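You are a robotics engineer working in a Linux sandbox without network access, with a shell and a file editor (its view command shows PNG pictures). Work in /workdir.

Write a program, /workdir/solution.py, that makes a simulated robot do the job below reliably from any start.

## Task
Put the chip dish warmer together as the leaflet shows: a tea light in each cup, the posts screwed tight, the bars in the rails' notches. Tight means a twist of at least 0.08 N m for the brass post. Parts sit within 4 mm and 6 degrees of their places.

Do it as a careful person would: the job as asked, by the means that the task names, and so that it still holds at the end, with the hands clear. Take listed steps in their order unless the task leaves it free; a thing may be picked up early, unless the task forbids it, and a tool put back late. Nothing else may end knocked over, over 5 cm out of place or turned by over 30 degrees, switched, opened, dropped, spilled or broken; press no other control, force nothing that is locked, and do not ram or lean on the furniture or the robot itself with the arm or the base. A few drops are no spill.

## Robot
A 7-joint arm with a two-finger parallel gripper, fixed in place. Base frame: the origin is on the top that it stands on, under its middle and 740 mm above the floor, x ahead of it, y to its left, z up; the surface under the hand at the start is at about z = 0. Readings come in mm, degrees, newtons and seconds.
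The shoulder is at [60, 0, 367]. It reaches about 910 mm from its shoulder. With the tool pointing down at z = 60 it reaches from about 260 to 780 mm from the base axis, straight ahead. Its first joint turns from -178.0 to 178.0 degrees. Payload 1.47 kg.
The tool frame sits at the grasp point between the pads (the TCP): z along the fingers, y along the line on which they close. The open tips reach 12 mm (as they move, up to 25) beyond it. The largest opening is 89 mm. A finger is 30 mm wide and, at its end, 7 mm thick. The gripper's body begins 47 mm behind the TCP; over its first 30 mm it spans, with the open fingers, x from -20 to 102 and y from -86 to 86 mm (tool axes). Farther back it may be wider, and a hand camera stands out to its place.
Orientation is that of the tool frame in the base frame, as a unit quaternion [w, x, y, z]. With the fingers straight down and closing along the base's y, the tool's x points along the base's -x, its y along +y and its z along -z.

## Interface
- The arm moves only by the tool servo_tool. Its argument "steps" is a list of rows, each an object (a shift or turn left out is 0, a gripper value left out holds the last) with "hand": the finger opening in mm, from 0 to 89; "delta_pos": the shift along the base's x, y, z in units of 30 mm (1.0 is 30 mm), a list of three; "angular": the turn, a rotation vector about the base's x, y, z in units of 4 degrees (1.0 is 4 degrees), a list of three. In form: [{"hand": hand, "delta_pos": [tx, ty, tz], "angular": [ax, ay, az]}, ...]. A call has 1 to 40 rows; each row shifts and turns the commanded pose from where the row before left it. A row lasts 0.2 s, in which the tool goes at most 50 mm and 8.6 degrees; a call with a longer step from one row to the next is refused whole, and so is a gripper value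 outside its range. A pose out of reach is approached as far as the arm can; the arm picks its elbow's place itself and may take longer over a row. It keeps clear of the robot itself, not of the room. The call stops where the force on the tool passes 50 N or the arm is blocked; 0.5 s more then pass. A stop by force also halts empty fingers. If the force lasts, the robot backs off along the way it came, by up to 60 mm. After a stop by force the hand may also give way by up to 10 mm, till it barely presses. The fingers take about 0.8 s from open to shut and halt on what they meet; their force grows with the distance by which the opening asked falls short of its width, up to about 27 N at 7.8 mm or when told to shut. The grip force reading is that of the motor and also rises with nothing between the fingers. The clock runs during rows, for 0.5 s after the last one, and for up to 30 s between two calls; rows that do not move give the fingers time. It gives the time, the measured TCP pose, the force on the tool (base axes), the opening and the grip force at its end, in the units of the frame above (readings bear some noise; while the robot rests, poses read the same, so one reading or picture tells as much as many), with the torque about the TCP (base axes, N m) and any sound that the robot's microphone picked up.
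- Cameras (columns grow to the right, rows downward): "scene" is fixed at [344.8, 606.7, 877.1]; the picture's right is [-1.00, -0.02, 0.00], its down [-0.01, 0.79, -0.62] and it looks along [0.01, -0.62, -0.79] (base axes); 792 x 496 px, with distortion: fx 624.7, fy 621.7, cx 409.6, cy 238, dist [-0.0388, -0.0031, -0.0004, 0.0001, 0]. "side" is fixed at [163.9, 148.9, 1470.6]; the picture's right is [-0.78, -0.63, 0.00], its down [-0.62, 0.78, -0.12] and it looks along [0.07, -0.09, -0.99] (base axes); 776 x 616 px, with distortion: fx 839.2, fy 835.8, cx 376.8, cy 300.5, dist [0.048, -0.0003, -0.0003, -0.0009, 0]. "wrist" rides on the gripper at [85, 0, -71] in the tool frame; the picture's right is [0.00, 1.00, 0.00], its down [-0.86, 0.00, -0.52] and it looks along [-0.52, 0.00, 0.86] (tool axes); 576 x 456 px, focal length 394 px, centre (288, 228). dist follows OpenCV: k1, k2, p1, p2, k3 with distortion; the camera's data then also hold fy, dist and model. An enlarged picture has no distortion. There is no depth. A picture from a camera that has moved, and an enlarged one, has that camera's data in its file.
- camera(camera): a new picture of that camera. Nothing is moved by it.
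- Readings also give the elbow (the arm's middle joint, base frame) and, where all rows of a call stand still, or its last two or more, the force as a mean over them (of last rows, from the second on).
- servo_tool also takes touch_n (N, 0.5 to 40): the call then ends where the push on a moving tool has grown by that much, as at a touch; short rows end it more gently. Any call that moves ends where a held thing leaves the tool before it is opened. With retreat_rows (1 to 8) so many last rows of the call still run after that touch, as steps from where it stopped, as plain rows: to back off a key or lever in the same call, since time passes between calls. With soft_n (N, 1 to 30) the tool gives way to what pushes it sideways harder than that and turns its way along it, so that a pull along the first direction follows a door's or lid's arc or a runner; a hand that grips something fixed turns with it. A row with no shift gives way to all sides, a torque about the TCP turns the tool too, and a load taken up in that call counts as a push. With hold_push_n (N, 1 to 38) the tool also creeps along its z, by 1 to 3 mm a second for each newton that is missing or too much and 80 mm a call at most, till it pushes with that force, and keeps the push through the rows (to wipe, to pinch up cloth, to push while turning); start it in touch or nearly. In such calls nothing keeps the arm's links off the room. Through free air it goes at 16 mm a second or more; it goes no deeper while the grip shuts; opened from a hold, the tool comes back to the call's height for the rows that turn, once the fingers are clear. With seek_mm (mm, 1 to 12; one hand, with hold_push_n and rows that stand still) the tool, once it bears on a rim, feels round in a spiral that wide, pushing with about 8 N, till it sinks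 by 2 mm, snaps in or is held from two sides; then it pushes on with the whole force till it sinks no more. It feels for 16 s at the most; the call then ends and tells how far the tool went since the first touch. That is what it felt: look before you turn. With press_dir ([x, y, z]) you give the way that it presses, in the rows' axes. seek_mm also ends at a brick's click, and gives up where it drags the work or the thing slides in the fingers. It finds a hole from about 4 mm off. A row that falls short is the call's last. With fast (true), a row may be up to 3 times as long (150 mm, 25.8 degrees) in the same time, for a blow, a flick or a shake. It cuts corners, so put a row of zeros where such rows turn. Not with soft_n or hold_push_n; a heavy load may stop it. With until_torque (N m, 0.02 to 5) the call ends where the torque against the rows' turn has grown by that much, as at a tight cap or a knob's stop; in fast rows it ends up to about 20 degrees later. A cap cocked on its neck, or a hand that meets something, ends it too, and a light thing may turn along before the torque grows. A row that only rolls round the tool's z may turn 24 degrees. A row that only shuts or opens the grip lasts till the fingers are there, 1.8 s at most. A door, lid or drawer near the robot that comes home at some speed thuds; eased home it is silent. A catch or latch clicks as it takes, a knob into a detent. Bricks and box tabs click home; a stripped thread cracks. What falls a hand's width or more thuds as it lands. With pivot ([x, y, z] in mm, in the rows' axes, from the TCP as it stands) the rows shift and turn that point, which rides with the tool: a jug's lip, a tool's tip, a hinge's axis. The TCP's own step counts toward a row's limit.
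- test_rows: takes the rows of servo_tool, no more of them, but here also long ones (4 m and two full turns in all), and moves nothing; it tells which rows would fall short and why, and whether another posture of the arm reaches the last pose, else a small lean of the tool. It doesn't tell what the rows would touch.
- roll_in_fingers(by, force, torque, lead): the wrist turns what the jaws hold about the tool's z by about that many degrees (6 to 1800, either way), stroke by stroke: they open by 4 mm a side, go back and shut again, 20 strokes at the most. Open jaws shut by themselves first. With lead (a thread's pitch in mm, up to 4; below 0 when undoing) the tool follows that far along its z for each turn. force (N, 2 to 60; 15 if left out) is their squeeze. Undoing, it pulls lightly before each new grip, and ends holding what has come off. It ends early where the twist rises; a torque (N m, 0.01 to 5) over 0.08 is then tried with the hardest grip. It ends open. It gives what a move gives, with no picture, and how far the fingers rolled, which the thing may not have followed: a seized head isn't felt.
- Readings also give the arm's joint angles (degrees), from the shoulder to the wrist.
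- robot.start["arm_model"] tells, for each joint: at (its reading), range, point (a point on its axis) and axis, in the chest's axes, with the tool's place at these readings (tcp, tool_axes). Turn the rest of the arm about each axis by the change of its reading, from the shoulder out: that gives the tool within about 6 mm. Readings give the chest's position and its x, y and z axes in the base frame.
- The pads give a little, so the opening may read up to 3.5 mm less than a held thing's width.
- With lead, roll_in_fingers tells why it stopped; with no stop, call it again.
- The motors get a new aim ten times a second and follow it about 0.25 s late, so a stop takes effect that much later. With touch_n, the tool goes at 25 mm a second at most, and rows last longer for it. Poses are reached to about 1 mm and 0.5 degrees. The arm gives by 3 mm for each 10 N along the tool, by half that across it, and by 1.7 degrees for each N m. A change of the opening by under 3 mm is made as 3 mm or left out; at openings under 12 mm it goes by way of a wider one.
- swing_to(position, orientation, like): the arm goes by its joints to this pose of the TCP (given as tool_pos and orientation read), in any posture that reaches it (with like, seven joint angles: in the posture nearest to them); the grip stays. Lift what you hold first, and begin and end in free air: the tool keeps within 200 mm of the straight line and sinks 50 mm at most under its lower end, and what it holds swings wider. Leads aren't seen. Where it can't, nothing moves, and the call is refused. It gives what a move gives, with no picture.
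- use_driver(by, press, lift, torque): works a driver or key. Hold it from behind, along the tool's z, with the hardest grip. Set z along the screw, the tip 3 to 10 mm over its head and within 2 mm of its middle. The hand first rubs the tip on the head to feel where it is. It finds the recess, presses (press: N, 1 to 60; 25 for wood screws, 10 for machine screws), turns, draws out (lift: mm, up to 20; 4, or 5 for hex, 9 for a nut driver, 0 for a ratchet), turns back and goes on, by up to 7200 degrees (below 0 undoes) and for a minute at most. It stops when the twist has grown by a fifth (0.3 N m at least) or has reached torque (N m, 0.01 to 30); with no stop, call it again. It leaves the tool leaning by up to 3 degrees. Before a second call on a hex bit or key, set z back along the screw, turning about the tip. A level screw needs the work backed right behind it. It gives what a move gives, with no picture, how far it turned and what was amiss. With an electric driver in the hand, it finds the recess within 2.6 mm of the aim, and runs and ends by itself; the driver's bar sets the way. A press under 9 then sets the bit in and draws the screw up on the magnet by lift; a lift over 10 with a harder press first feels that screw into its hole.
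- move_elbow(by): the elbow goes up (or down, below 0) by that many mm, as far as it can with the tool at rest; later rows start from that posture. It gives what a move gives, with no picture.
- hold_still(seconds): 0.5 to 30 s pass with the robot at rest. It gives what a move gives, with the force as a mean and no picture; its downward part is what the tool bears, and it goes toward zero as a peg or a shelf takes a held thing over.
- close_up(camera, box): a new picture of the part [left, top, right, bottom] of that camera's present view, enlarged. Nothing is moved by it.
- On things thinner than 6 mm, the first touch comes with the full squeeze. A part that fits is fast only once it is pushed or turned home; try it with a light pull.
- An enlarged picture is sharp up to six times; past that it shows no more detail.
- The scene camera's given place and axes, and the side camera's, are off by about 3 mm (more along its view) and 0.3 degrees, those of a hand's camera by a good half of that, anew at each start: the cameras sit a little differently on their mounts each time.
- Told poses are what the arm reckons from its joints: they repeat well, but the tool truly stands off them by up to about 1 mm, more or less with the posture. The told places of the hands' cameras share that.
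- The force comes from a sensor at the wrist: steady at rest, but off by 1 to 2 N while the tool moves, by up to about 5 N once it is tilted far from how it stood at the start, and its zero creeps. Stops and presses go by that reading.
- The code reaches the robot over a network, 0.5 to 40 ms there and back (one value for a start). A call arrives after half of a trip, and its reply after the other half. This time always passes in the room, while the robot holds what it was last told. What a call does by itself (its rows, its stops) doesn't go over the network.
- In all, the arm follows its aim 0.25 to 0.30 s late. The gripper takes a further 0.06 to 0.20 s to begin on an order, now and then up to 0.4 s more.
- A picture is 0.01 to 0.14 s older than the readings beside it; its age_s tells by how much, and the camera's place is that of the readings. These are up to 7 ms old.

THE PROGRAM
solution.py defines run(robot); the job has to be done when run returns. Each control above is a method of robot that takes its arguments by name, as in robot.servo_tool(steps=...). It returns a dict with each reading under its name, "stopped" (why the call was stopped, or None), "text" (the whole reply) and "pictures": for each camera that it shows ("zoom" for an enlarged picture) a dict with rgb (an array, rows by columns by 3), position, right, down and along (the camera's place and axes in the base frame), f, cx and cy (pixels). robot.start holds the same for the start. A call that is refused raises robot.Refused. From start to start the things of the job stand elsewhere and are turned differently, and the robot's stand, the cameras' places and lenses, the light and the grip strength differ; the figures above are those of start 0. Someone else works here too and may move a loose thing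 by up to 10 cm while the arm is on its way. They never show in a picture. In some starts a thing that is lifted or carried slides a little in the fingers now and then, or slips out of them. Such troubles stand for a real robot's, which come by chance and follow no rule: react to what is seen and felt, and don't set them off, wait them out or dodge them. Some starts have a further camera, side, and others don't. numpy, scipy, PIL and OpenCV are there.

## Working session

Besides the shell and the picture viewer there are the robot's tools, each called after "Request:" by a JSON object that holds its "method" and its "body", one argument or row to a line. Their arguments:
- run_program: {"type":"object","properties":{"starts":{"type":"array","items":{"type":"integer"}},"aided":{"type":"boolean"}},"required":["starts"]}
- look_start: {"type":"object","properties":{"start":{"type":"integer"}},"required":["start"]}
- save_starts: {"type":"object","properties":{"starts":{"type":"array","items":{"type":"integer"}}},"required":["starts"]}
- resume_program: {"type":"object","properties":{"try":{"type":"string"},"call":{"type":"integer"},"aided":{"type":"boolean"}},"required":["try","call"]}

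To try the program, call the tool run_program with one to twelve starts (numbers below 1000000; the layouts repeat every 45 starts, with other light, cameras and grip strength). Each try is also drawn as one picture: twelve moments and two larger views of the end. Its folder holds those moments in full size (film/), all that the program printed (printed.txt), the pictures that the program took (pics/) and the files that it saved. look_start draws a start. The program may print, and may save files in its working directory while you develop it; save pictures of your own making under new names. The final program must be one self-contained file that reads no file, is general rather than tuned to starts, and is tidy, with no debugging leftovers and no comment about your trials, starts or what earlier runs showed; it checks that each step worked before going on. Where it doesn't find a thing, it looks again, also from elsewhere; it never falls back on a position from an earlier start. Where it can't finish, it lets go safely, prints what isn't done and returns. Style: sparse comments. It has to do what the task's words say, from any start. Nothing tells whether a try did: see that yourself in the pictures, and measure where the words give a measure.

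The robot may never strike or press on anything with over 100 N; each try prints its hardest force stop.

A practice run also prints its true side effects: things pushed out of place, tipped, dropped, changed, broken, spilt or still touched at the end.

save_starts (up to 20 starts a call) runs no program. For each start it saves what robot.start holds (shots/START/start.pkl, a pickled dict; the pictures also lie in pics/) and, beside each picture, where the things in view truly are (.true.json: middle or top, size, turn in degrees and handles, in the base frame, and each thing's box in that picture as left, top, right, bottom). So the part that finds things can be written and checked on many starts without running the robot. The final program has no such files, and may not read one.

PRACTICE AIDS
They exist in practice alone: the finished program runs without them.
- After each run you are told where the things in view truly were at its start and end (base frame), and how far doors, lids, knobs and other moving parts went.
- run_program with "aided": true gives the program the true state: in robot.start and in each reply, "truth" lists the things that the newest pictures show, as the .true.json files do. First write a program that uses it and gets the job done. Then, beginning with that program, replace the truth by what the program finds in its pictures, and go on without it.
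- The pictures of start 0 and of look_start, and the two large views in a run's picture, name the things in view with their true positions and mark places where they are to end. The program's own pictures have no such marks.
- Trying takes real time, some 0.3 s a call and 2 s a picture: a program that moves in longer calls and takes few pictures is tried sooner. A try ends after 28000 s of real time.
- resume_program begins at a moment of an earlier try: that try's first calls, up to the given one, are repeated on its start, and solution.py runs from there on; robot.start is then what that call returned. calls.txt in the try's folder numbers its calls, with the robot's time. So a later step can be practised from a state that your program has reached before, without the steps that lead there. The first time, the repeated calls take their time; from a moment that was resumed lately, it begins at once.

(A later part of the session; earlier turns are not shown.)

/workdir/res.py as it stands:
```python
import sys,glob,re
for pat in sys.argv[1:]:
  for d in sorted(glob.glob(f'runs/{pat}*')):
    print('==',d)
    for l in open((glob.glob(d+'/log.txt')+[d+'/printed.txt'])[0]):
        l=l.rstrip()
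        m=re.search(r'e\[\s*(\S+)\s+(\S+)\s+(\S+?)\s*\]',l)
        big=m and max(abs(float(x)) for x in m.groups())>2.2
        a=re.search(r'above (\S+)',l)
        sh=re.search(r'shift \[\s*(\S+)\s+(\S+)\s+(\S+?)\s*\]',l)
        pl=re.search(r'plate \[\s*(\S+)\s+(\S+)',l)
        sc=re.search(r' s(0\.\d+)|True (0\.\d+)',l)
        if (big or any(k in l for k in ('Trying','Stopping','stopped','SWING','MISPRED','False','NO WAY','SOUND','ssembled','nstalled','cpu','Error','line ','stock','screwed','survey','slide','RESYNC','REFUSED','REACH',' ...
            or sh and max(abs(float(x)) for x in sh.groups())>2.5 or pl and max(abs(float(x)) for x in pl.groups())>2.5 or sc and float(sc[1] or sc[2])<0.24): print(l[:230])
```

View /workdir/v/a.png

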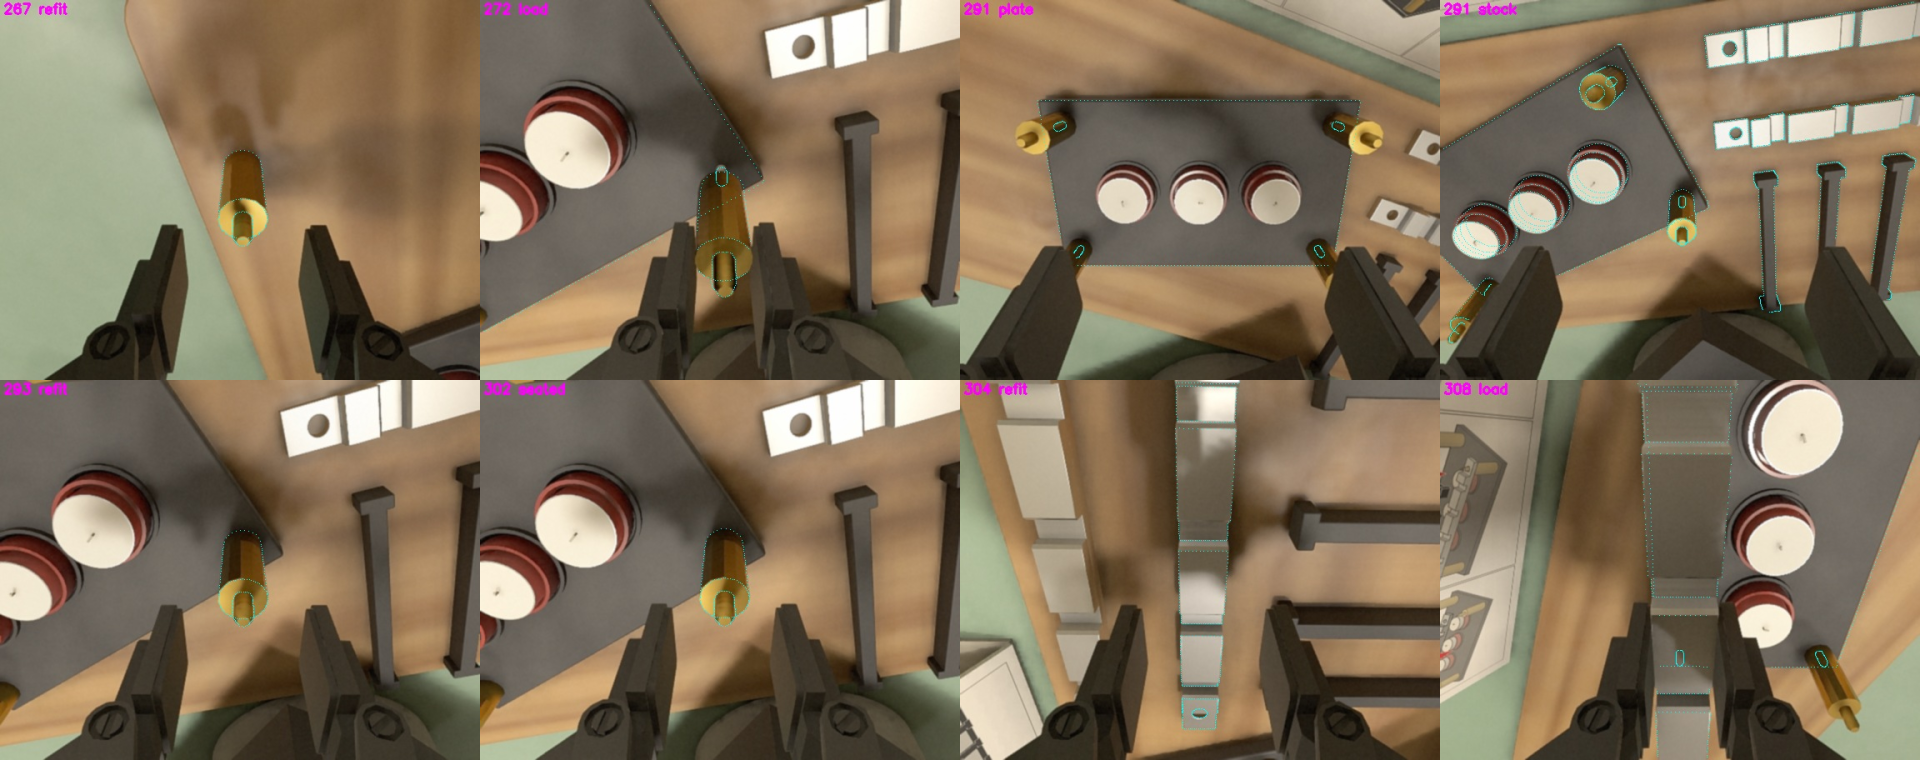

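Request:
{"method": "run_program", "body": {
  "starts": [136,151,167,172,173,143,155,158,160,140,156,159],
  "aided": false
}}

```text
start 136: the program ran to its end; ended at 761 s after 378 calls; force stops 0; side effects: none; picture: runs/057_start136/film.png
truly, at the start (base frame, mm): candle cup middle [603.0, 59.0, 17.0], turned 80.0 degrees; tea light middle [516.0, 156.0, 18.0], turned -169.0 degrees; candle cup middle [509.0, -37.0, 17.0], turned 135.0 degrees; tea light middle [554.0, -3.0, 20.0], turned 46.0 degrees; candle cup middle [414.0, -112.0, 17.0], turned 71.0 degrees; tea light middle [481.0, 81.0, 20.0], turned 119.0 degrees; notched rail middle [132.0, -415.0, 18.0], turned -135.0 degrees; notched rail middle [87.0, -370.0, 18.0], turned -135.0 degrees; grid bar middle [64.0, -226.0, 18.0], turned -135.0 degrees; grid bar middle [24.0, -266.0, 18.0], turned -135.0 degrees; grid bar middle [-15.0, -305.0, 18.0], turned -135.0 degrees; grid bar middle [-55.0, -345.0, 18.0], turned -135.0 degrees; brass post middle [389.0, 279.0, 11.0], turned 156.0 degrees; brass post middle [316.0, 89.0, 21.0], turned 75.0 degrees; brass post middle [309.0, 195.0, 11.0], turned -23.0 degrees; brass post middle [271.0, 154.0, 11.0], turned -98.0 degrees
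truly, at the end (base frame, mm): candle cup middle [264.0, -141.0, 31.0], turned -8.0 degrees; tea light middle [300.0, -93.0, 38.0], turned 88.0 degrees; candle cup middle [299.0, -93.0, 31.0], turned 150.0 degrees; tea light middle [230.0, -191.0, 38.0], turned -2.0 degrees; candle cup middle [231.0, -192.0, 31.0], turned 39.0 degrees; tea light middle [264.0, -140.0, 38.0], turned 40.0 degrees; notched rail middle [218.0, -110.0, 82.0], turned -125.0 degrees; notched rail middle [310.0, -174.0, 82.0], turned -125.0 degrees; grid bar middle [306.0, -81.0, 90.0], turned -124.0 degrees; grid bar middle [249.0, -163.0, 90.0], turned -125.0 degrees; grid bar middle [278.0, -121.0, 90.0], turned -124.0 degrees; grid bar middle [222.0, -204.0, 90.0], turned -124.0 degrees; brass post middle [372.0, -85.0, 57.0], turned 149.0 degrees; brass post middle [249.0, -263.0, 57.0], turned -39.0 degrees; brass post middle [279.0, -22.0, 57.0], turned -38.0 degrees; brass post middle [157.0, -200.0, 57.0], turned 126.0 degrees
#378 All assembled.

start 151: the program ran to its end; ended at 845 s after 404 calls; force stops 0; side effects: none; picture: runs/057_start151/film.png
truly, at the start (base frame, mm): candle cup middle [618.0, 54.0, 16.0], turned 61.0 degrees; tea light middle [511.0, 99.0, 20.0], turned 90.0 degrees; candle cup middle [467.0, 28.0, 17.0], turned 118.0 degrees; tea light middle [575.0, -27.0, 18.0], turned -22.0 degrees; candle cup middle [398.0, -62.0, 17.0], turned -133.0 degrees; tea light middle [380.0, 10.0, 20.0], turned -74.0 degrees; notched rail middle [161.0, -390.0, 18.0], turned -136.0 degrees; notched rail middle [87.0, -370.0, 18.0], turned -135.0 degrees; grid bar middle [64.0, -226.0, 18.0], turned -135.0 degrees; grid bar middle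 [24.0, -266.0, 18.0], turned -135.0 degrees; grid bar middle [-16.0, -305.0, 18.0], turned -135.0 degrees; grid bar middle [-55.0, -345.0, 18.0], turned -135.0 degrees; brass post middle [489.0, 217.0, 12.0], turned -18.0 degrees; brass post middle [361.0, 76.0, 21.0], turned 100.0 degrees; brass post middle [235.0, 155.0, 11.0], turned -18.0 degrees; brass post middle [304.0, 49.0, 43.0], turned -135.0 degrees
truly, at the end (base frame, mm): candle cup middle [288.0, -118.0, 31.0], turned 76.0 degrees; tea light middle [244.0, -162.0, 38.0], turned 41.0 degrees; candle cup middle [245.0, -162.0, 31.0], turned 120.0 degrees; tea light middle [288.0, -119.0, 38.0], turned -85.0 degrees; candle cup middle [205.0, -205.0, 31.0], turned -178.0 degrees; tea light middle [204.0, -204.0, 38.0], turned -126.0 degrees; notched rail middle [206.0, -123.0, 82.0], turned 46.0 degrees; notched rail middle [286.0, -201.0, 82.0], turned -134.0 degrees; grid bar middle [298.0, -109.0, 90.0], turned -134.0 degrees; grid bar middle [228.0, -179.0, 90.0], turned -135.0 degrees; grid bar middle [263.0, -144.0, 90.0], turned -135.0 degrees; grid bar middle [193.0, -215.0, 90.0], turned -135.0 degrees; brass post middle [281.0, -45.0, 57.0], turned -39.0 degrees; brass post middle [210.0, -278.0, 57.0], turned 56.0 degrees; brass post middle [130.0, -200.0, 57.0], turned 83.0 degrees; brass post middle [361.0, -124.0, 57.0], turned -171.0 degrees
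#301 Trying again: the rail is not where it was.
#377 Trying again: the bar won't go in.
#404 All assembled.

start 167: the program ran to its end; ended at 734 s after 372 calls; force stops 0; side effects: none; picture: runs/057_start167/film.png
truly, at the start (base frame, mm): candle cup middle [577.0, -24.0, 16.0], turned 17.0 degrees; tea light middle [365.0, -10.0, 20.0], turned -170.0 degrees; candle cup middle [632.0, 33.0, 16.0], turned 20.0 degrees; tea light middle [383.0, 62.0, 20.0], turned 146.0 degrees; candle cup middle [408.0, -141.0, 17.0], turned -79.0 degrees; tea light middle [518.0, 21.0, 20.0], turned -108.0 degrees; notched rail middle [132.0, -415.0, 18.0], turned -135.0 degrees; notched rail middle [87.0, -370.0, 18.0], turned -135.0 degrees; grid bar middle [64.0, -226.0, 18.0], turned -135.0 degrees; grid bar middle [24.0, -266.0, 18.0], turned -135.0 degrees; grid bar middle [-15.0, -305.0, 18.0], turned -135.0 degrees; grid bar middle [-55.0, -345.0, 18.0], turned -135.0 degrees; brass post middle [398.0, 269.0, 11.0], turned 58.0 degrees; brass post middle [270.0, 83.0, 21.0], turned -37.0 degrees; brass post middle [320.0, 124.0, 21.0], turned -64.0 degrees; brass post middle [293.0, 23.0, 21.0], turned -122.0 degrees
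truly, at the end (base frame, mm): candle cup middle [251.0, -160.0, 31.0], turned -41.0 degrees; tea light middle [289.0, -114.0, 38.0], turned 155.0 degrees; candle cup middle [290.0, -114.0, 31.0], turned -76.0 degrees; tea light middle [251.0, -160.0, 38.0], turned 109.0 degrees; candle cup middle [215.0, -206.0, 31.0], turned -118.0 degrees; tea light middle [215.0, -206.0, 38.0], turned -167.0 degrees; notched rail middle [208.0, -124.0, 82.0], turned -129.0 degrees; notched rail middle [295.0, -195.0, 82.0], turned -129.0 degrees; grid bar middle [298.0, -101.0, 90.0], turned -129.0 degrees; grid bar middle [236.0, -179.0, 90.0], turned -129.0 degrees; grid bar middle [267.0, -140.0, 90.0], turned -129.0 degrees; grid bar middle [204.0, -218.0, 90.0], turned -129.0 degrees; brass post middle [364.0, -112.0, 57.0], turned -10.0 degrees; brass post middle [140.0, -209.0, 57.0], turned 93.0 degrees; brass post middle [227.0, -279.0, 57.0], turned 128.0 degrees; brass post middle [277.0, -41.0, 57.0], turned 141.0 degrees
#35 Trying again: the cup is not where it was.
#208 Trying again: the grip missed the post.
#372 All assembled.

start 172: the program ran to its end; ended at 788 s after 396 calls; force stops 0; side effects: none; picture: runs/057_start172/film.png
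truly, at the start (base frame, mm): candle cup middle [578.0, 4.0, 17.0], turned -129.0 degrees; tea light middle [464.0, 156.0, 20.0], turned -35.0 degrees; candle cup middle [478.0, 3.0, 17.0], turned 21.0 degrees; tea light middle [431.0, 50.0, 20.0], turned -135.0 degrees; candle cup middle [393.0, -127.0, 17.0], turned -66.0 degrees; tea light middle [371.0, 10.0, 20.0], turned -104.0 degrees; notched rail middle [132.0, -415.0, 18.0], turned -135.0 degrees; notched rail middle [87.0, -370.0, 18.0], turned -135.0 degrees; grid bar middle [64.0, -226.0, 18.0], turned -135.0 degrees; grid bar middle [24.0, -266.0, 18.0], turned -135.0 degrees; grid bar middle [-15.0, -305.0, 18.0], turned -135.0 degrees; grid bar middle [-55.0, -345.0, 18.0], turned -135.0 degrees; brass post middle [394.0, 186.0, 21.0], turned 95.0 degrees; brass post middle [324.0, 173.0, 18.0], turned 168.0 degrees; brass post middle [290.0, 19.0, 21.0], turned -166.0 degrees; brass post middle [285.0, 148.0, 14.0], turned -141.0 degrees
truly, at the end (base frame, mm): candle cup middle [214.0, -205.0, 31.0], turned 172.0 degrees; tea light middle [291.0, -112.0, 38.0], turned -47.0 degrees; candle cup middle [292.0, -113.0, 31.0], turned 26.0 degrees; tea light middle [251.0, -158.0, 38.0], turned 129.0 degrees; candle cup middle [251.0, -159.0, 31.0], turned -55.0 degrees; tea light middle [214.0, -204.0, 38.0], turned -163.0 degrees; notched rail middle [210.0, -123.0, 82.0], turned -130.0 degrees; notched rail middle [296.0, -195.0, 82.0], turned -130.0 degrees; grid bar middle [302.0, -103.0, 90.0], turned -130.0 degrees; grid bar middle [237.0, -178.0, 90.0], turned -130.0 degrees; grid bar middle [268.0, -139.0, 90.0], turned -130.0 degrees; grid bar middle [205.0, -215.0, 90.0], turned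 -130.0 degrees; brass post middle [226.0, -278.0, 57.0], turned -48.0 degrees; brass post middle [279.0, -40.0, 57.0], turned 32.0 degrees; brass post middle [365.0, -113.0, 57.0], turned 135.0 degrees; brass post middle [140.0, -206.0, 57.0], turned -85.0 degrees
#395 All assembled.

start 173: the program ran to its end; ended at 1142 s after 629 calls; force stops 0; side effects: none; picture: runs/057_start173/film.png
truly, at the start (base frame, mm): candle cup middle [552.0, 64.0, 17.0], turned 109.0 degrees; tea light middle [486.0, 163.0, 20.0], turned 22.0 degrees; candle cup middle [555.0, -48.0, 15.0], turned -91.0 degrees; tea light middle [431.0, 50.0, 20.0], turned -135.0 degrees; candle cup middle [305.0, -248.0, 17.0], turned 66.0 degrees; tea light middle [487.0, -3.0, 20.0], turned -32.0 degrees; notched rail middle [132.0, -415.0, 18.0], turned -135.0 degrees; notched rail middle [87.0, -370.0, 18.0], turned -135.0 degrees; grid bar middle [64.0, -226.0, 18.0], turned -135.0 degrees; grid bar middle [24.0, -266.0, 18.0], turned -135.0 degrees; grid bar middle [-15.0, -305.0, 18.0], turned -135.0 degrees; grid bar middle [-55.0, -345.0, 18.0], turned -135.0 degrees; brass post middle [372.0, 189.0, 21.0], turned 9.0 degrees; brass post middle [344.0, 137.0, 21.0], turned -151.0 degrees; brass post middle [304.0, 122.0, 21.0], turned -103.0 degrees; brass post middle [281.0, 168.0, 11.0], turned -31.0 degrees
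truly, at the end (base frame, mm): candle cup middle [256.0, -155.0, 31.0], turned 85.0 degrees; tea light middle [255.0, -156.0, 38.0], turned -6.0 degrees; candle cup middle [296.0, -109.0, 31.0], turned -147.0 degrees; tea light middle [296.0, -108.0, 38.0], turned 180.0 degrees; candle cup middle [219.0, -201.0, 31.0], turned 21.0 degrees; tea light middle [219.0, -200.0, 38.0], turned -77.0 degrees; notched rail middle [213.0, -120.0, 82.0], turned 51.0 degrees; notched rail middle [300.0, -191.0, 82.0], turned -130.0 degrees; grid bar middle [272.0, -136.0, 90.0], turned -130.0 degrees; grid bar middle [217.0, -201.0, 98.0], turned -131.0 degrees; grid bar middle [241.0, -175.0, 90.0], turned -129.0 degrees; grid bar middle [133.0, -331.0, 18.0], turned -164.0 degrees; brass post middle [369.0, -108.0, 57.0], turned 140.0 degrees; brass post middle [231.0, -274.0, 57.0], turned -69.0 degrees; brass post middle [283.0, -36.0, 57.0], turned 145.0 degrees; brass post middle [145.0, -202.0, 57.0], turned -79.0 degrees
0: the force on the tool changed by as much as was asked; the commanded pose now lies on the row's line, as far along as the tool got.
#58 Trying again: stopped in row 4: the held thing left the tool; the commanded pose is now the measured one.
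#82 Trying again: stopped in row 5: the force on the tool changed by as much as was asked; the commanded pose now lies on the row's line, as far along as the tool got.
#293 Trying again: stopped in row 4: the held thing left the tool; the commanded pose is now the measured one.
#322 Trying again: stopped in row 5: the held thing left the tool; the commanded pose is now the measured one.
#411 Trying again: stopped in row 10: the held thing left the tool; the commanded pose is now the measured one.
#446 Trying again: stopped in row 4: the force on the tool changed by as much as was asked; the commanded pose now lies on the row's line, as far along as the tool got.
#464 Trying again: stopped in row 4: the force on the tool changed by as much as was asked; the commanded pose now lies on the row's line, as far along as the tool got.
#482 Trying again: stopped in row 4: the force on the tool changed by as much as was asked; the commanded pose now lies on the row's line, as far along as the tool got.
#503 Trying again: stopped in row 4: the force on the tool changed by as much as was asked; the commanded pose now lies on the row's line, as far along as the tool got.
#523 Trying again: stopped in row 4: the force on the tool changed by as much as was asked; the commanded pose now lies on the row's line, as far along as the tool got.
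#541 Trying again: stopped in row 4: the force on the tool changed by as much as was asked; the commanded pose now lies on the row's line, as far along as the tool got.
#559 Trying again: stopped in row 5: the force on the tool changed by as much as was asked; the commanded pose now lies on the row's line, as far along as the tool got.
#577 Trying again: stopped in row 4: the force on the tool changed by as much as was asked; the commanded pose now lies on the row's line, as far along as the tool got.
#595 Trying again: stopped in row 4: the force on the tool changed by as much as was asked; the commanded pose now lies on the row's line, as far along as the tool got.
#613 Trying again: stopped in row 5: the force on the tool changed by as much as was asked; the commanded pose now lies on the row's line, as far along as the tool got.
#624 Stopping: too many setbacks.
#625 Not installed: 2 x bar.

start 143: the program ran to its end; ended at 834 s after 452 calls; force stops 1, the hardest at 55 N; side effects: none; picture: runs/057_start143/film.png
truly, at the start (base frame, mm): candle cup middle [367.0, 587.0, 17.0], turned -36.0 degrees; tea light middle [207.0, 470.0, 20.0], turned -142.0 degrees; candle cup middle [388.0, 490.0, 17.0], turned 38.0 degrees; tea light middle [270.0, 490.0, 20.0], turned -90.0 degrees; candle cup middle [395.0, 408.0, 17.0], turned 162.0 degrees; tea light middle [231.0, 391.0, 20.0], turned -46.0 degrees; notched rail middle [399.0, -122.0, 18.0], turned 86.0 degrees; notched rail middle [323.0, -50.0, 18.0], turned -90.0 degrees; grid bar middle [205.0, 35.0, 18.0], turned -90.0 degrees; grid bar middle [202.0, -200.0, 9.0], turned 95.0 degrees; grid bar middle [205.0, -77.0, 18.0], turned -90.0 degrees; grid bar middle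 [205.0, -133.0, 18.0], turned -90.0 degrees; brass post middle [38.0, 550.0, 11.0], turned -157.0 degrees; brass post middle [78.0, 441.0, 11.0], turned 126.0 degrees; brass post middle [100.0, 479.0, 15.0], turned -141.0 degrees; brass post middle [141.0, 434.0, 21.0], turned 125.0 degrees
truly, at the end (base frame, mm): candle cup middle [268.0, 301.0, 31.0], turned -30.0 degrees; tea light middle [268.0, 301.0, 38.0], turned -167.0 degrees; candle cup middle [282.0, 243.0, 31.0], turned 51.0 degrees; tea light middle [295.0, 183.0, 38.0], turned -124.0 degrees; candle cup middle [296.0, 184.0, 31.0], turned 147.0 degrees; tea light middle [281.0, 242.0, 38.0], turned -63.0 degrees; notched rail middle [337.0, 255.0, 82.0], turned -77.0 degrees; notched rail middle [228.0, 230.0, 82.0], turned 103.0 degrees; grid bar middle [288.0, 218.0, 90.0], turned -77.0 degrees; grid bar middle [264.0, 316.0, 90.0], turned 103.0 degrees; grid bar middle [278.0, 267.0, 90.0], turned -77.0 degrees; grid bar middle [299.0, 170.0, 90.0], turned -77.0 degrees; brass post middle [253.0, 124.0, 57.0], turned 132.0 degrees; brass post middle [312.0, 360.0, 57.0], turned 178.0 degrees; brass post middle [203.0, 334.0, 57.0], turned -1.0 degrees; brass post middle [362.0, 150.0, 57.0], turned 31.0 degrees
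#156 Trying again: stopped in row 10: the force on the tool changed by as much as was asked; the commanded pose now lies on the row's line, as far along as the tool got.
#289 Trying again: the post won't tighten.
#406 All assembled.

start 155: the program ran to its end; ended at 863 s after 496 calls; force stops 0; side effects: none; picture: runs/057_start155/film.png
truly, at the start (base frame, mm): candle cup middle [415.0, 570.0, 17.0], turned -97.0 degrees; tea light middle [282.0, 567.0, 20.0], turned 153.0 degrees; candle cup middle [355.0, 490.0, 17.0], turned -90.0 degrees; tea light middle [235.0, 472.0, 20.0], turned -137.0 degrees; candle cup middle [380.0, 241.0, 17.0], turned 61.0 degrees; tea light middle [270.0, 410.0, 20.0], turned -90.0 degrees; notched rail middle [387.0, -50.0, 18.0], turned -90.0 degrees; notched rail middle [323.0, -50.0, 18.0], turned -90.0 degrees; grid bar middle [205.0, 35.0, 18.0], turned -90.0 degrees; grid bar middle [205.0, -21.0, 18.0], turned -90.0 degrees; grid bar middle [205.0, -77.0, 18.0], turned -90.0 degrees; grid bar middle [205.0, -192.0, 15.0], turned 80.0 degrees; brass post middle [175.0, 643.0, 12.0], turned 18.0 degrees; brass post middle [90.0, 403.0, 11.0], turned 164.0 degrees; brass post middle [107.0, 442.0, 16.0], turned -141.0 degrees; brass post middle [152.0, 508.0, 21.0], turned -175.0 degrees
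truly, at the end (base frame, mm): candle cup middle [245.0, 304.0, 31.0], turned -80.0 degrees; tea light middle [266.0, 247.0, 38.0], turned 148.0 degrees; candle cup middle [265.0, 247.0, 31.0], turned -78.0 degrees; tea light middle [286.0, 191.0, 38.0], turned -170.0 degrees; candle cup middle [286.0, 192.0, 31.0], turned 69.0 degrees; tea light middle [244.0, 303.0, 38.0], turned -112.0 degrees; notched rail middle [213.0, 229.0, 82.0], turned 110.0 degrees; notched rail middle [318.0, 268.0, 82.0], turned 110.0 degrees; grid bar middle [292.0, 178.0, 90.0], turned -70.0 degrees; grid bar middle [240.0, 318.0, 90.0], turned -70.0 degrees; grid bar middle [257.0, 272.0, 90.0], turned -70.0 degrees; grid bar middle [274.0, 225.0, 90.0], turned 110.0 degrees; brass post middle [281.0, 369.0, 57.0], turned -68.0 degrees; brass post middle [355.0, 166.0, 57.0], turned 16.0 degrees; brass post middle [250.0, 127.0, 57.0], turned 114.0 degrees; brass post middle [176.0, 330.0, 57.0], turned 115.0 degrees
#57 Trying again: the cup is not where it was.
#292 Trying again: stopped in row 5: the arm was blocked (arm near the robot's body); the commanded pose is now the measured one.
#369 Trying again: stopped in row 5: the held thing left the tool; the commanded pose is now the measured one.
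#382 Trying again: stopped in row 6: the held thing left the tool; the commanded pose is now the measured one.
#443 All assembled.

start 158: the program ran to its end; ended at 761 s after 374 calls; force stops 0; side effects: none; picture: runs/057_start158/film.png
truly, at the start (base frame, mm): candle cup middle [311.0, 500.0, 17.0], turned 174.0 degrees; tea light middle [237.0, 525.0, 18.0], turned 100.0 degrees; candle cup middle [369.0, 398.0, 17.0], turned -102.0 degrees; tea light middle [415.0, 492.0, 20.0], turned 22.0 degrees; candle cup middle [279.0, 290.0, 17.0], turned -77.0 degrees; tea light middle [222.0, 354.0, 20.0], turned 85.0 degrees; notched rail middle [410.0, -106.0, 18.0], turned 91.0 degrees; notched rail middle [323.0, -150.0, 18.0], turned -90.0 degrees; grid bar middle [205.0, -65.0, 18.0], turned -90.0 degrees; grid bar middle [205.0, -121.0, 18.0], turned -90.0 degrees; grid bar middle [205.0, -177.0, 18.0], turned -90.0 degrees; grid bar middle [205.0, -233.0, 18.0], turned -90.0 degrees; brass post middle [180.0, 511.0, 21.0], turned -104.0 degrees; brass post middle [146.0, 365.0, 21.0], turned 68.0 degrees; brass post middle [127.0, 405.0, 21.0], turned -113.0 degrees; brass post middle [86.0, 345.0, 11.0], turned 102.0 degrees
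truly, at the end (base frame, mm): candle cup middle [310.0, 70.0, 31.0], turned 123.0 degrees; tea light middle [268.0, 182.0, 38.0], turned 15.0 degrees; candle cup middle [289.0, 125.0, 31.0], turned -87.0 degrees; tea light middle [288.0, 125.0, 38.0], turned -18.0 degrees; candle cup middle [268.0, 182.0, 31.0], turned -100.0 degrees; tea light middle [309.0, 70.0, 38.0], turned 44.0 degrees; notched rail middle [237.0, 106.0, 82.0], turned -69.0 degrees; notched rail middle [342.0, 146.0, 82.0], turned 111.0 degrees; grid bar middle [316.0, 56.0, 90.0], turned -69.0 degrees; grid bar middle [263.0, 196.0, 90.0], turned -70.0 degrees; grid bar middle [281.0, 150.0, 90.0], turned -70.0 degrees; grid bar middle [298.0, 102.0, 90.0], turned -70.0 degrees; brass post middle [379.0, 45.0, 57.0], turned 46.0 degrees; brass post middle [304.0, 247.0, 57.0], turned -170.0 degrees; brass post middle [199.0, 208.0, 57.0], turned 24.0 degrees; brass post middle [274.0, 6.0, 57.0], turned -27.0 degrees
#374 All assembled.

start 160: the program ran to its end; ended at 730 s after 363 calls; force stops 0; side effects: none; picture: runs/057_start160/film.png
truly, at the start (base frame, mm): candle cup middle [661.0, -383.0, 17.0], turned 115.0 degrees; tea light middle [678.0, -232.0, 20.0], turned 154.0 degrees; candle cup middle [499.0, -273.0, 17.0], turned -4.0 degrees; tea light middle [597.0, -240.0, 20.0], turned -104.0 degrees; candle cup middle [241.0, -386.0, 17.0], turned -155.0 degrees; tea light middle [673.0, -317.0, 20.0], turned 1.0 degrees; notched rail middle [60.0, -387.0, 18.0], turned -177.0 degrees; notched rail middle [50.0, -323.0, 18.0], turned 180.0 degrees; grid bar middle [135.0, -205.0, 18.0], turned 180.0 degrees; grid bar middle [79.0, -205.0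, 18.0], turned 180.0 degrees; grid bar middle [23.0, -205.0, 18.0], turned 180.0 degrees; grid bar middle [-33.0, -205.0, 18.0], turned 180.0 degrees; brass post middle [750.0, -135.0, 14.0], turned -52.0 degrees; brass post middle [485.0, -184.0, 21.0], turned 91.0 degrees; brass post middle [614.0, -91.0, 11.0], turned 51.0 degrees; brass post middle [509.0, -127.0, 21.0], turned -144.0 degrees
truly, at the end (base frame, mm): candle cup middle [380.0, -249.0, 31.0], turned 108.0 degrees; tea light middle [319.0, -249.0, 38.0], turned 126.0 degrees; candle cup middle [320.0, -249.0, 31.0], turned -17.0 degrees; tea light middle [260.0, -248.0, 38.0], turned -122.0 degrees; candle cup middle [260.0, -249.0, 31.0], turned -139.0 degrees; tea light middle [379.0, -248.0, 38.0], turned -2.0 degrees; notched rail middle [319.0, -194.0, 82.0], turned -180.0 degrees; notched rail middle [319.0, -305.0, 82.0], turned -180.0 degrees; grid bar middle [394.0, -250.0, 90.0], turned 180.0 degrees; grid bar middle [293.0, -250.0, 90.0], turned 180.0 degrees; grid bar middle [344.0, -250.0, 90.0], turned 180.0 degrees; grid bar middle [244.0, -249.0, 90.0], turned 180.0 degrees; brass post middle [212.0, -193.0, 57.0], turned -165.0 degrees; brass post middle [428.0, -193.0, 57.0], turned -77.0 degrees; brass post middle [212.0, -305.0, 57.0], turned 27.0 degrees; brass post middle [428.0, -305.0, 57.0], turned 123.0 degrees
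#218 Trying again: the post is not where it was.
#363 All assembled.

start 140: the program ran to its end; ended at 716 s after 347 calls; force stops 0; side effects: none; picture: runs/057_start140/film.png
truly, at the start (base frame, mm): candle cup middle [614.0, 24.0, 17.0], turned 83.0 degrees; tea light middle [564.0, 112.0, 20.0], turned -35.0 degrees; candle cup middle [502.0, 40.0, 17.0], turned 139.0 degrees; tea light middle [517.0, 210.0, 20.0], turned -139.0 degrees; candle cup middle [489.0, -47.0, 17.0], turned 74.0 degrees; tea light middle [403.0, 40.0, 20.0], turned -154.0 degrees; notched rail middle [137.0, -399.0, 18.0], turned 51.0 degrees; notched rail middle [122.0, -334.0, 18.0], turned -135.0 degrees; grid bar middle [99.0, -191.0, 18.0], turned -135.0 degrees; grid bar middle [59.0, -231.0, 18.0], turned -135.0 degrees; grid bar middle [20.0, -270.0, 18.0], turned -135.0 degrees; grid bar middle [-65.0, -363.0, 9.0], turned -137.0 degrees; brass post middle [457.0, 173.0, 21.0], turned 172.0 degrees; brass post middle [334.0, 180.0, 18.0], turned 95.0 degrees; brass post middle [287.0, 159.0, 11.0], turned -94.0 degrees; brass post middle [339.0, 85.0, 43.0], turned -135.0 degrees
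truly, at the end (base frame, mm): candle cup middle [275.0, -164.0, 31.0], turned 51.0 degrees; tea light middle [275.0, -164.0, 38.0], turned -89.0 degrees; candle cup middle [301.0, -111.0, 31.0], turned 50.0 degrees; tea light middle [300.0, -111.0, 38.0], turned -148.0 degrees; candle cup middle [326.0, -56.0, 31.0], turned 99.0 degrees; tea light middle [327.0, -56.0, 38.0], turned -173.0 degrees; notched rail middle [350.0, -135.0, 82.0], turned 65.0 degrees; notched rail middle [249.0, -86.0, 82.0], turned -115.0 degrees; grid bar middle [267.0, -179.0, 90.0], turned -116.0 degrees; grid bar middle [309.0, -88.0, 90.0], turned -116.0 degrees; grid bar middle [288.0, -133.0, 90.0], turned -115.0 degrees; grid bar middle [332.0, -42.0, 90.0], turned -116.0 degrees; brass post middle [296.0, 11.0, 57.0], turned 41.0 degrees; brass post middle [303.0, -232.0, 57.0], turned 69.0 degrees; brass post middle [202.0, -184.0, 57.0], turned 78.0 degrees; brass post middle [397.0, -37.0, 57.0], turned -162.0 degrees
#66 Trying again: the grip missed the tea light.
#346 All assembled.

start 156: the program ran to its end; ended at 792 s after 378 calls; force stops 0; side effects: none; picture: runs/057_start156/film.png
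truly, at the start (base frame, mm): candle cup middle [566.0, 117.0, 17.0], turned -43.0 degrees; tea light middle [540.0, 213.0, 15.0], turned 170.0 degrees; candle cup middle [527.0, 25.0, 17.0], turned -135.0 degrees; tea light middle [389.0, 95.0, 20.0], turned -91.0 degrees; candle cup middle [493.0, -40.0, 17.0], turned -29.0 degrees; tea light middle [431.0, 43.0, 20.0], turned -95.0 degrees; notched rail middle [121.0, -459.0, 18.0], turned -120.0 degrees; notched rail middle [122.0, -334.0, 18.0], turned -135.0 degrees; grid bar middle [99.0, -191.0, 18.0], turned -135.0 degrees; grid bar middle [59.0, -231.0, 18.0], turned -135.0 degrees; grid bar middle [20.0, -270.0, 18.0], turned -135.0 degrees; grid bar middle [-46.0, -357.0, 17.0], turned -118.0 degrees; brass post middle [426.0, 237.0, 21.0], turned -171.0 degrees; brass post middle [424.0, 170.0, 43.0], turned -135.0 degrees; brass post middle [368.0, 212.0, 17.0], turned 168.0 degrees; brass post middle [322.0, 191.0, 11.0], turned 108.0 degrees
truly, at the end (base frame, mm): candle cup middle [324.0, -57.0, 31.0], turned -31.0 degrees; tea light middle [324.0, -57.0, 38.0], turned 163.0 degrees; candle cup middle [274.0, -164.0, 31.0], turned -174.0 degrees; tea light middle [274.0, -164.0, 38.0], turned -149.0 degrees; candle cup middle [298.0, -109.0, 31.0], turned -7.0 degrees; tea light middle [297.0, -108.0, 38.0], turned -178.0 degrees; notched rail middle [349.0, -134.0, 82.0], turned -116.0 degrees; notched rail middle [249.0, -87.0, 82.0], turned -116.0 degrees; grid bar middle [267.0, -178.0, 90.0], turned -116.0 degrees; grid bar middle [309.0, -87.0, 90.0], turned -115.0 degrees; grid bar middle [290.0, -134.0, 90.0], turned -115.0 degrees; grid bar middle [332.0, -43.0, 90.0], turned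 -116.0 degrees; brass post middle [295.0, 12.0, 57.0], turned 42.0 degrees; brass post middle [396.0, -37.0, 57.0], turned -169.0 degrees; brass post middle [303.0, -232.0, 57.0], turned 92.0 degrees; brass post middle [202.0, -183.0, 57.0], turned 74.0 degrees
#188 Trying again: stopped in row 4: the held thing left the tool; the commanded pose is now the measured one.
#378 All assembled.

start 159: the program ran to its end; ended at 715 s after 345 calls; force stops 0; side effects: none; picture: runs/057_start159/film.png
truly, at the start (base frame, mm): candle cup middle [592.0, -9.0, 16.0], turned -51.0 degrees; tea light middle [559.0, 163.0, 20.0], turned -22.0 degrees; candle cup middle [527.0, 25.0, 17.0], turned -135.0 degrees; tea light middle [468.0, 103.0, 20.0], turned 26.0 degrees; candle cup middle [463.0, 2.0, 17.0], turned -43.0 degrees; tea light middle [391.0, 16.0, 20.0], turned 41.0 degrees; notched rail middle [168.0, -380.0, 18.0], turned -135.0 degrees; notched rail middle [122.0, -334.0, 18.0], turned -135.0 degrees; grid bar middle [99.0, -191.0, 18.0], turned -135.0 degrees; grid bar middle [59.0, -231.0, 18.0], turned -135.0 degrees; grid bar middle [20.0, -270.0, 18.0], turned -135.0 degrees; grid bar middle [-43.0, -336.0, 18.0], turned -131.0 degrees; brass post middle [413.0, 233.0, 21.0], turned 167.0 degrees; brass post middle [424.0, 170.0, 43.0], turned -135.0 degrees; brass post middle [368.0, 271.0, 11.0], turned -98.0 degrees; brass post middle [273.0, 199.0, 11.0], turned -49.0 degrees
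truly, at the end (base frame, mm): candle cup middle [322.0, -57.0, 31.0], turned -79.0 degrees; tea light middle [269.0, -165.0, 38.0], turned -79.0 degrees; candle cup middle [269.0, -165.0, 31.0], turned -169.0 degrees; tea light middle [296.0, -112.0, 38.0], turned 5.0 degrees; candle cup middle [296.0, -112.0, 31.0], turned -32.0 degrees; tea light middle [321.0, -58.0, 38.0], turned 8.0 degrees; notched rail middle [247.0, -86.0, 82.0], turned -116.0 degrees; notched rail middle [346.0, -136.0, 82.0], turned -116.0 degrees; grid bar middle [329.0, -43.0, 90.0], turned -116.0 degrees; grid bar middle [263.0, -178.0, 90.0], turned -116.0 degrees; grid bar middle [286.0, -134.0, 90.0], turned -116.0 degrees; grid bar middle [307.0, -88.0, 90.0], turned -116.0 degrees; brass post middle [293.0, 10.0, 57.0], turned 29.0 degrees; brass post middle [394.0, -39.0, 57.0], turned -166.0 degrees; brass post middle [299.0, -233.0, 57.0], turned -123.0 degrees; brass post middle [199.0, -184.0, 57.0], turned 128.0 degrees
#300 Trying again: stopped in row 1: the held thing left the tool; the commanded pose is now the measured one.
#345 All assembled.
```

```bash
cd /workdir; cat > brief.sh <<'E'
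python3 res.py $1 | grep -v "SWING\|REFUSED\|screwed True\|dragged\|stock\|survey\|slide_plate\|RESYNC\|MISPRED\|it sank\|^{'cam\|load bar shift \[ *-\?[01]\.\| plate \[.* s0\.[3-9]" | cut -c1-200
E
sh brief.sh 057
```

```text
== runs/057_start136
  #318 load rail shift [-0.2  0.   0.1] [ 0.  -0.1  0. ]  w 22.0 s0.21 f0.24
All assembled.
== runs/057_start140
Trying again: the grip missed the tea light.
All assembled.
== runs/057_start143
Trying again: stopped in row 10: the force on the tool changed by as much as was asked; the commanded pose now lies on the row's line, as far along as the tool got.
  #282 above 6.2 F [ 0.2 -0.2 -1.5] J [-114.    2.  139.  176.  -18.    6.   12.]
  #287 servo_tool stopped: stopped in row 16: the force on the tool passed its limit at 55 N (the readings are from after the stop); the  [-2.1, -0.2, -4.9]
  #288 screwed False -101:0.00 240:0.02 -205:0.01 240:0.03!J30 -50:0.01 [-91.  -9. 140. 170.  62.   8. -13.] elbow 650
Trying again: the post won't tighten.
  #395 load bar shift [ 4.4  0.1 -0. ] [-0.  -1.3  0. ]  w 16.0 s0.40 f0.99
  #400 above 4.5 F [-0.3  2.5 -2. ] J [104.  63. -35.  90.  -4.  94.  55.]
All assembled.
== runs/057_start151
  #139 above 8.4 F [ 0.2  0.2 -2.1] J [  68.  -55. -103.  151.  -81.   53.   53.]
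Trying again: the rail is not where it was.
  #355 load bar shift [-6.1  0.   0.9] [ 0.  -0.6  0. ]  w 10.1 s0.34 f1.00
  #360 above 8.8 F [ 0.1  0.4 -1.7] J [ 45. -31. -82. 163. -45.  42.  51.]
  #366 above 6.0 F [ 0.   0.4 -1. ] J [ 44. -27. -81. 164. -43.  38.  49.]
  #375 above 5.7 F [-0.1  0.4 -1.7] J [ 44. -24. -80. 164. -39.  37.  46.]
Trying again: the bar won't go in.
  #383 above 2.7 F [ 0.   0.4 -1.9] J [ 117.  -40. -130.  139.  -56.   37.   48.]
  #389 seated bar False 0.14 f0.60 [-0.3  0.6 -0.3] [ 0.4  0.5 -0.3]
All assembled.
== runs/057_start155
Trying again: the cup is not where it was.
  #147 load post shift [-0.9 -0.  19.3] [-0.   0.4  0. ]  w 21.6 s0.53 f0.91
  #152 above 8.0 F [0.  0.4 0. ] J [-15.  62.  76. 131. -75.  62.  43.]
  #200 above 8.2 F [-0.8  0.4 -1.1] J [-16.  60.  77. 146. -82.  59.  48.]
  #292 servo_tool stopped: stopped in row 5: the arm was blocked (arm near the robot's body); the commanded pose is now the measured one [-0.3, 0.1, -1.3]
Trying again: stopped in row 5: the arm was blocked (arm near the robot's body); the commanded pose is now the measured one.
  #369 servo_tool stopped: stopped in row 5: the held thing left the tool; the commanded pose is now the measured one [-0.6, 0.4, 0.0]
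Trying again: stopped in row 5: the held thing left the tool; the commanded pose is now the measured one.
  #375 seated bar False 0.14 f0.81 [ 1.8 -0.1 -0.2] [ 0.   0.2 -0.3]
  #382 SOUND ['heard: thud']
  #382 servo_tool stopped: stopped in row 6: the held thing left the tool; the commanded pose is now the measured one [-0.4, 0.0, -0.1]
Trying again: stopped in row 6: the held thing left the tool; the commanded pose is now the measured one.
  #387 seated bar False 0.14 f0.79 [ 1.7  0.3 -0.2] [ 0.1  0.4 -0.6]
All assembled.
== runs/057_start156
  #163 above 8.8 F [ 0.5 -0.7 -2. ] J [ 74. -44. -96. 168. -84.  44.  60.]
  #188 servo_tool stopped: stopped in row 4: the held thing left the tool; the commanded pose is now the measured one [0.9, -0.3, -0.3]
Trying again: stopped in row 4: the held thing left the tool; the commanded pose is now the measured one.
  #305 above 6.2 F [ 1.9  0.6 -2.9] J [ 60. -52. -97. 153. -76.  53. 142.]
  #315 above 13.1 F [ 1.6  0.7 -2.6] J [  14.  -65. -100.  169.  -61.   53.  100.]
  #329 above 6.9 F [ 1.4 -0.4 -2.4] J [ 41. -48. -88. 164. -74.  50.  45.]
  #343 above 4.4 F [ 1.2 -0.8 -2.6] J [ 57. -22. -86. 161. -38.  36.  33.]
  #358 above 7.6 F [ 1.4 -0.7 -2.6] J [ 43. -38. -91. 156. -56.  52.  28.]
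All assembled.
== runs/057_start158
All assembled.
== runs/057_start159
  #293 above 2.2 F [ 0.3 -0.8 -1.6] J [ 40. -58. -90. 164. -81.  59.  48.]
  #300 servo_tool stopped: stopped in row 1: the held thing left the tool; the commanded pose is now the measured one [0.4, -0.9, 0.1]
Trying again: stopped in row 1: the held thing left the tool; the commanded pose is now the measured one.
  #308 seated bar False 0.09 f0.78 [-0.8  0.3 -0.1] [ 0.1 -1.5 -0. ]
All assembled.
== runs/057_start160
Trying again: the post is not where it was.
  #315 above 6.6 F [ 0.4  0.2 -1.7] J [  46.  -42. -102.  145.  -52.   48.   77.]
  #362 plate [-1.  -0.  -0.4] 0.16 s0.23 f1.00
All assembled.
== runs/057_start167
Trying again: the cup is not where it was.
  #205 refit post  s0.21 f0.81 s0.26 f0.86
Trying again: the grip missed the post.
  #311 load rail shift [0.1 0.  0.2] [-0.  -0.1  0. ]  w 22.1 s0.23 f0.16
  #313 above 13.7 F [ 0.  -0.2 -1.1] J [ -3. -50. -92. 173. -46.  44.  88.]
  #328 seated bar True 0.23 f0.99 [-0.2 -0.3  0.2] [-0.6  1.1 -0.4]
All assembled.
== runs/057_start172
  #318 above 16.4 F [-1.5 -2.  -1.1] J [ 42. -53. -93. 156. -74.  55. 141.]
  #345 seated bar True 0.23 f0.99 [-0.5 -0.7  0. ] [-0.  -0.  -0.3]
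  #384 load bar shift [-6.1 -0.   0.8] [-0.  -0.6 -0. ]  w 10.0 s0.34 f1.00
  #389 above 9.8 F [ 0.4  0.  -2.8] J [ 49. -44. -86. 162. -58.  52.  58.]
All assembled.
== runs/057_start173
Trying again: stopped in row 10: the force on the tool changed by as much as was asked; the commanded pose now lies on the row's line, as far along as the tool got.
  #58 servo_tool stopped: stopped in row 4: the held thing left the tool; the commanded pose is now the measured one [0.2, -0.2, -0.2]
Trying again: stopped in row 4: the held thing left the tool; the commanded pose is now the measured one.
Trying again: stopped in row 5: the force on the tool changed by as much as was asked; the commanded pose now lies on the row's line, as far along as the tool got.
  #87 above 5.6 F [ 0.4  0.3 -0.4] J [  94.  -55. -118.  138.  -86.   44.   35.]
  #93 seated cup False 0.10 f0.00 [ 0.1  0.2 -0. ] [-0.2 -0.   0. ]
  #293 servo_tool stopped: stopped in row 4: the held thing left the tool; the commanded pose is now the measured one [1.4, 0.9, -0.7]
Trying again: stopped in row 4: the held thing left the tool; the commanded pose is now the measured one.
  #322 servo_tool stopped: stopped in row 5: the held thing left the tool; the commanded pose is now the measured one [0.3, 0.0, -0.1]
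Trying again: stopped in row 5: the held thing left the tool; the commanded pose is now the measured one.
  #360 load post shift [-0.7  0.1  3.6] [-0.  -0.1 -0. ]  w 21.2 s0.48 f0.93
  #411 servo_tool stopped: stopped in row 10: the held thing left the tool; the commanded pose is now the measured one [0.2, 0.0, 0.0]
Trying again: stopped in row 10: the held thing left the tool; the commanded pose is now the measured one.
  #416 seated bar False 0.11 f0.76 [-0.1 -1.  -0.3] [ 0.   0.4 -0.2]
Trying again: stopped in row 4: the force on the tool changed by as much as was asked; the commanded pose now lies on the row's line, as far along as the tool got.
  #457 seated bar False 0.10 f0.73 [-1.  -0.6 -0.6] [ 0.1 -0.1  0.3]
Trying again: stopped in row 4: the force on the tool changed by as much as was asked; the commanded pose now lies on the row's line, as far along as the tool got.
  #475 seated bar False 0.10 f0.73 [-0.1 -0.7 -0.4] [0.1 0.  0.3]
Trying again: stopped in row 4: the force on the tool changed by as much as was asked; the commanded pose now lies on the row's line, as far along as the tool got.
  #493 seated bar False 0.09 f0.71 [ 0.  -0.8 -0.4] [ 0.2 -0.2  0.3]
Trying again: stopped in row 4: the force on the tool changed by as much as was asked; the commanded pose now lies on the row's line, as far along as the tool got.
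  #516 seated bar False 0.10 f0.70 [-0.1 -0.7 -0.3] [ 0.1 -0.4  0.2]
Trying again: stopped in row 4: the force on the tool changed by as much as was asked; the commanded pose now lies on the row's line, as far along as the tool got.
  #534 seated bar False 0.10 f0.74 [-0.1 -0.7 -0.2] [ 0.1 -0.4  0.2]
Trying again: stopped in row 4: the force on the tool changed by as much as was asked; the commanded pose now lies on the row's line, as far along as the tool got.
  #552 seated bar False 0.10 f0.72 [-0.7 -1.2 -0.5] [ 0.3 -0.9 -0.1]
Trying again: stopped in row 5: the force on the tool changed by as much as was asked; the commanded pose now lies on the row's line, as far along as the tool got.
  #570 seated bar False 0.10 f0.70 [-0.7 -1.1 -0.7] [ 0.3 -0.3  0.3]
Trying again: stopped in row 4: the force on the tool changed by as much as was asked; the commanded pose now lies on the row's line, as far along as the tool got.
  #588 seated bar False 0.10 f0.72 [-0.9 -1.3 -0.8] [ 0.4 -0.3  0.2]
Trying again: stopped in row 4: the force on the tool changed by as much as was asked; the commanded pose now lies on the row's line, as far along as the tool got.
  #606 seated bar False 0.10 f0.74 [-1.  -1.2 -0.9] [ 0.4 -0.2  0.2]
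Trying again: stopped in row 5: the force on the tool changed by as much as was asked; the commanded pose now lies on the row's line, as far along as the tool got.
  #624 seated bar False 0.10 f0.72 [-0.2 -1.5 -0.6] [ 0.3 -0.3  0.1]
Stopping: too many setbacks.
Not installed: 2 x bar.
```

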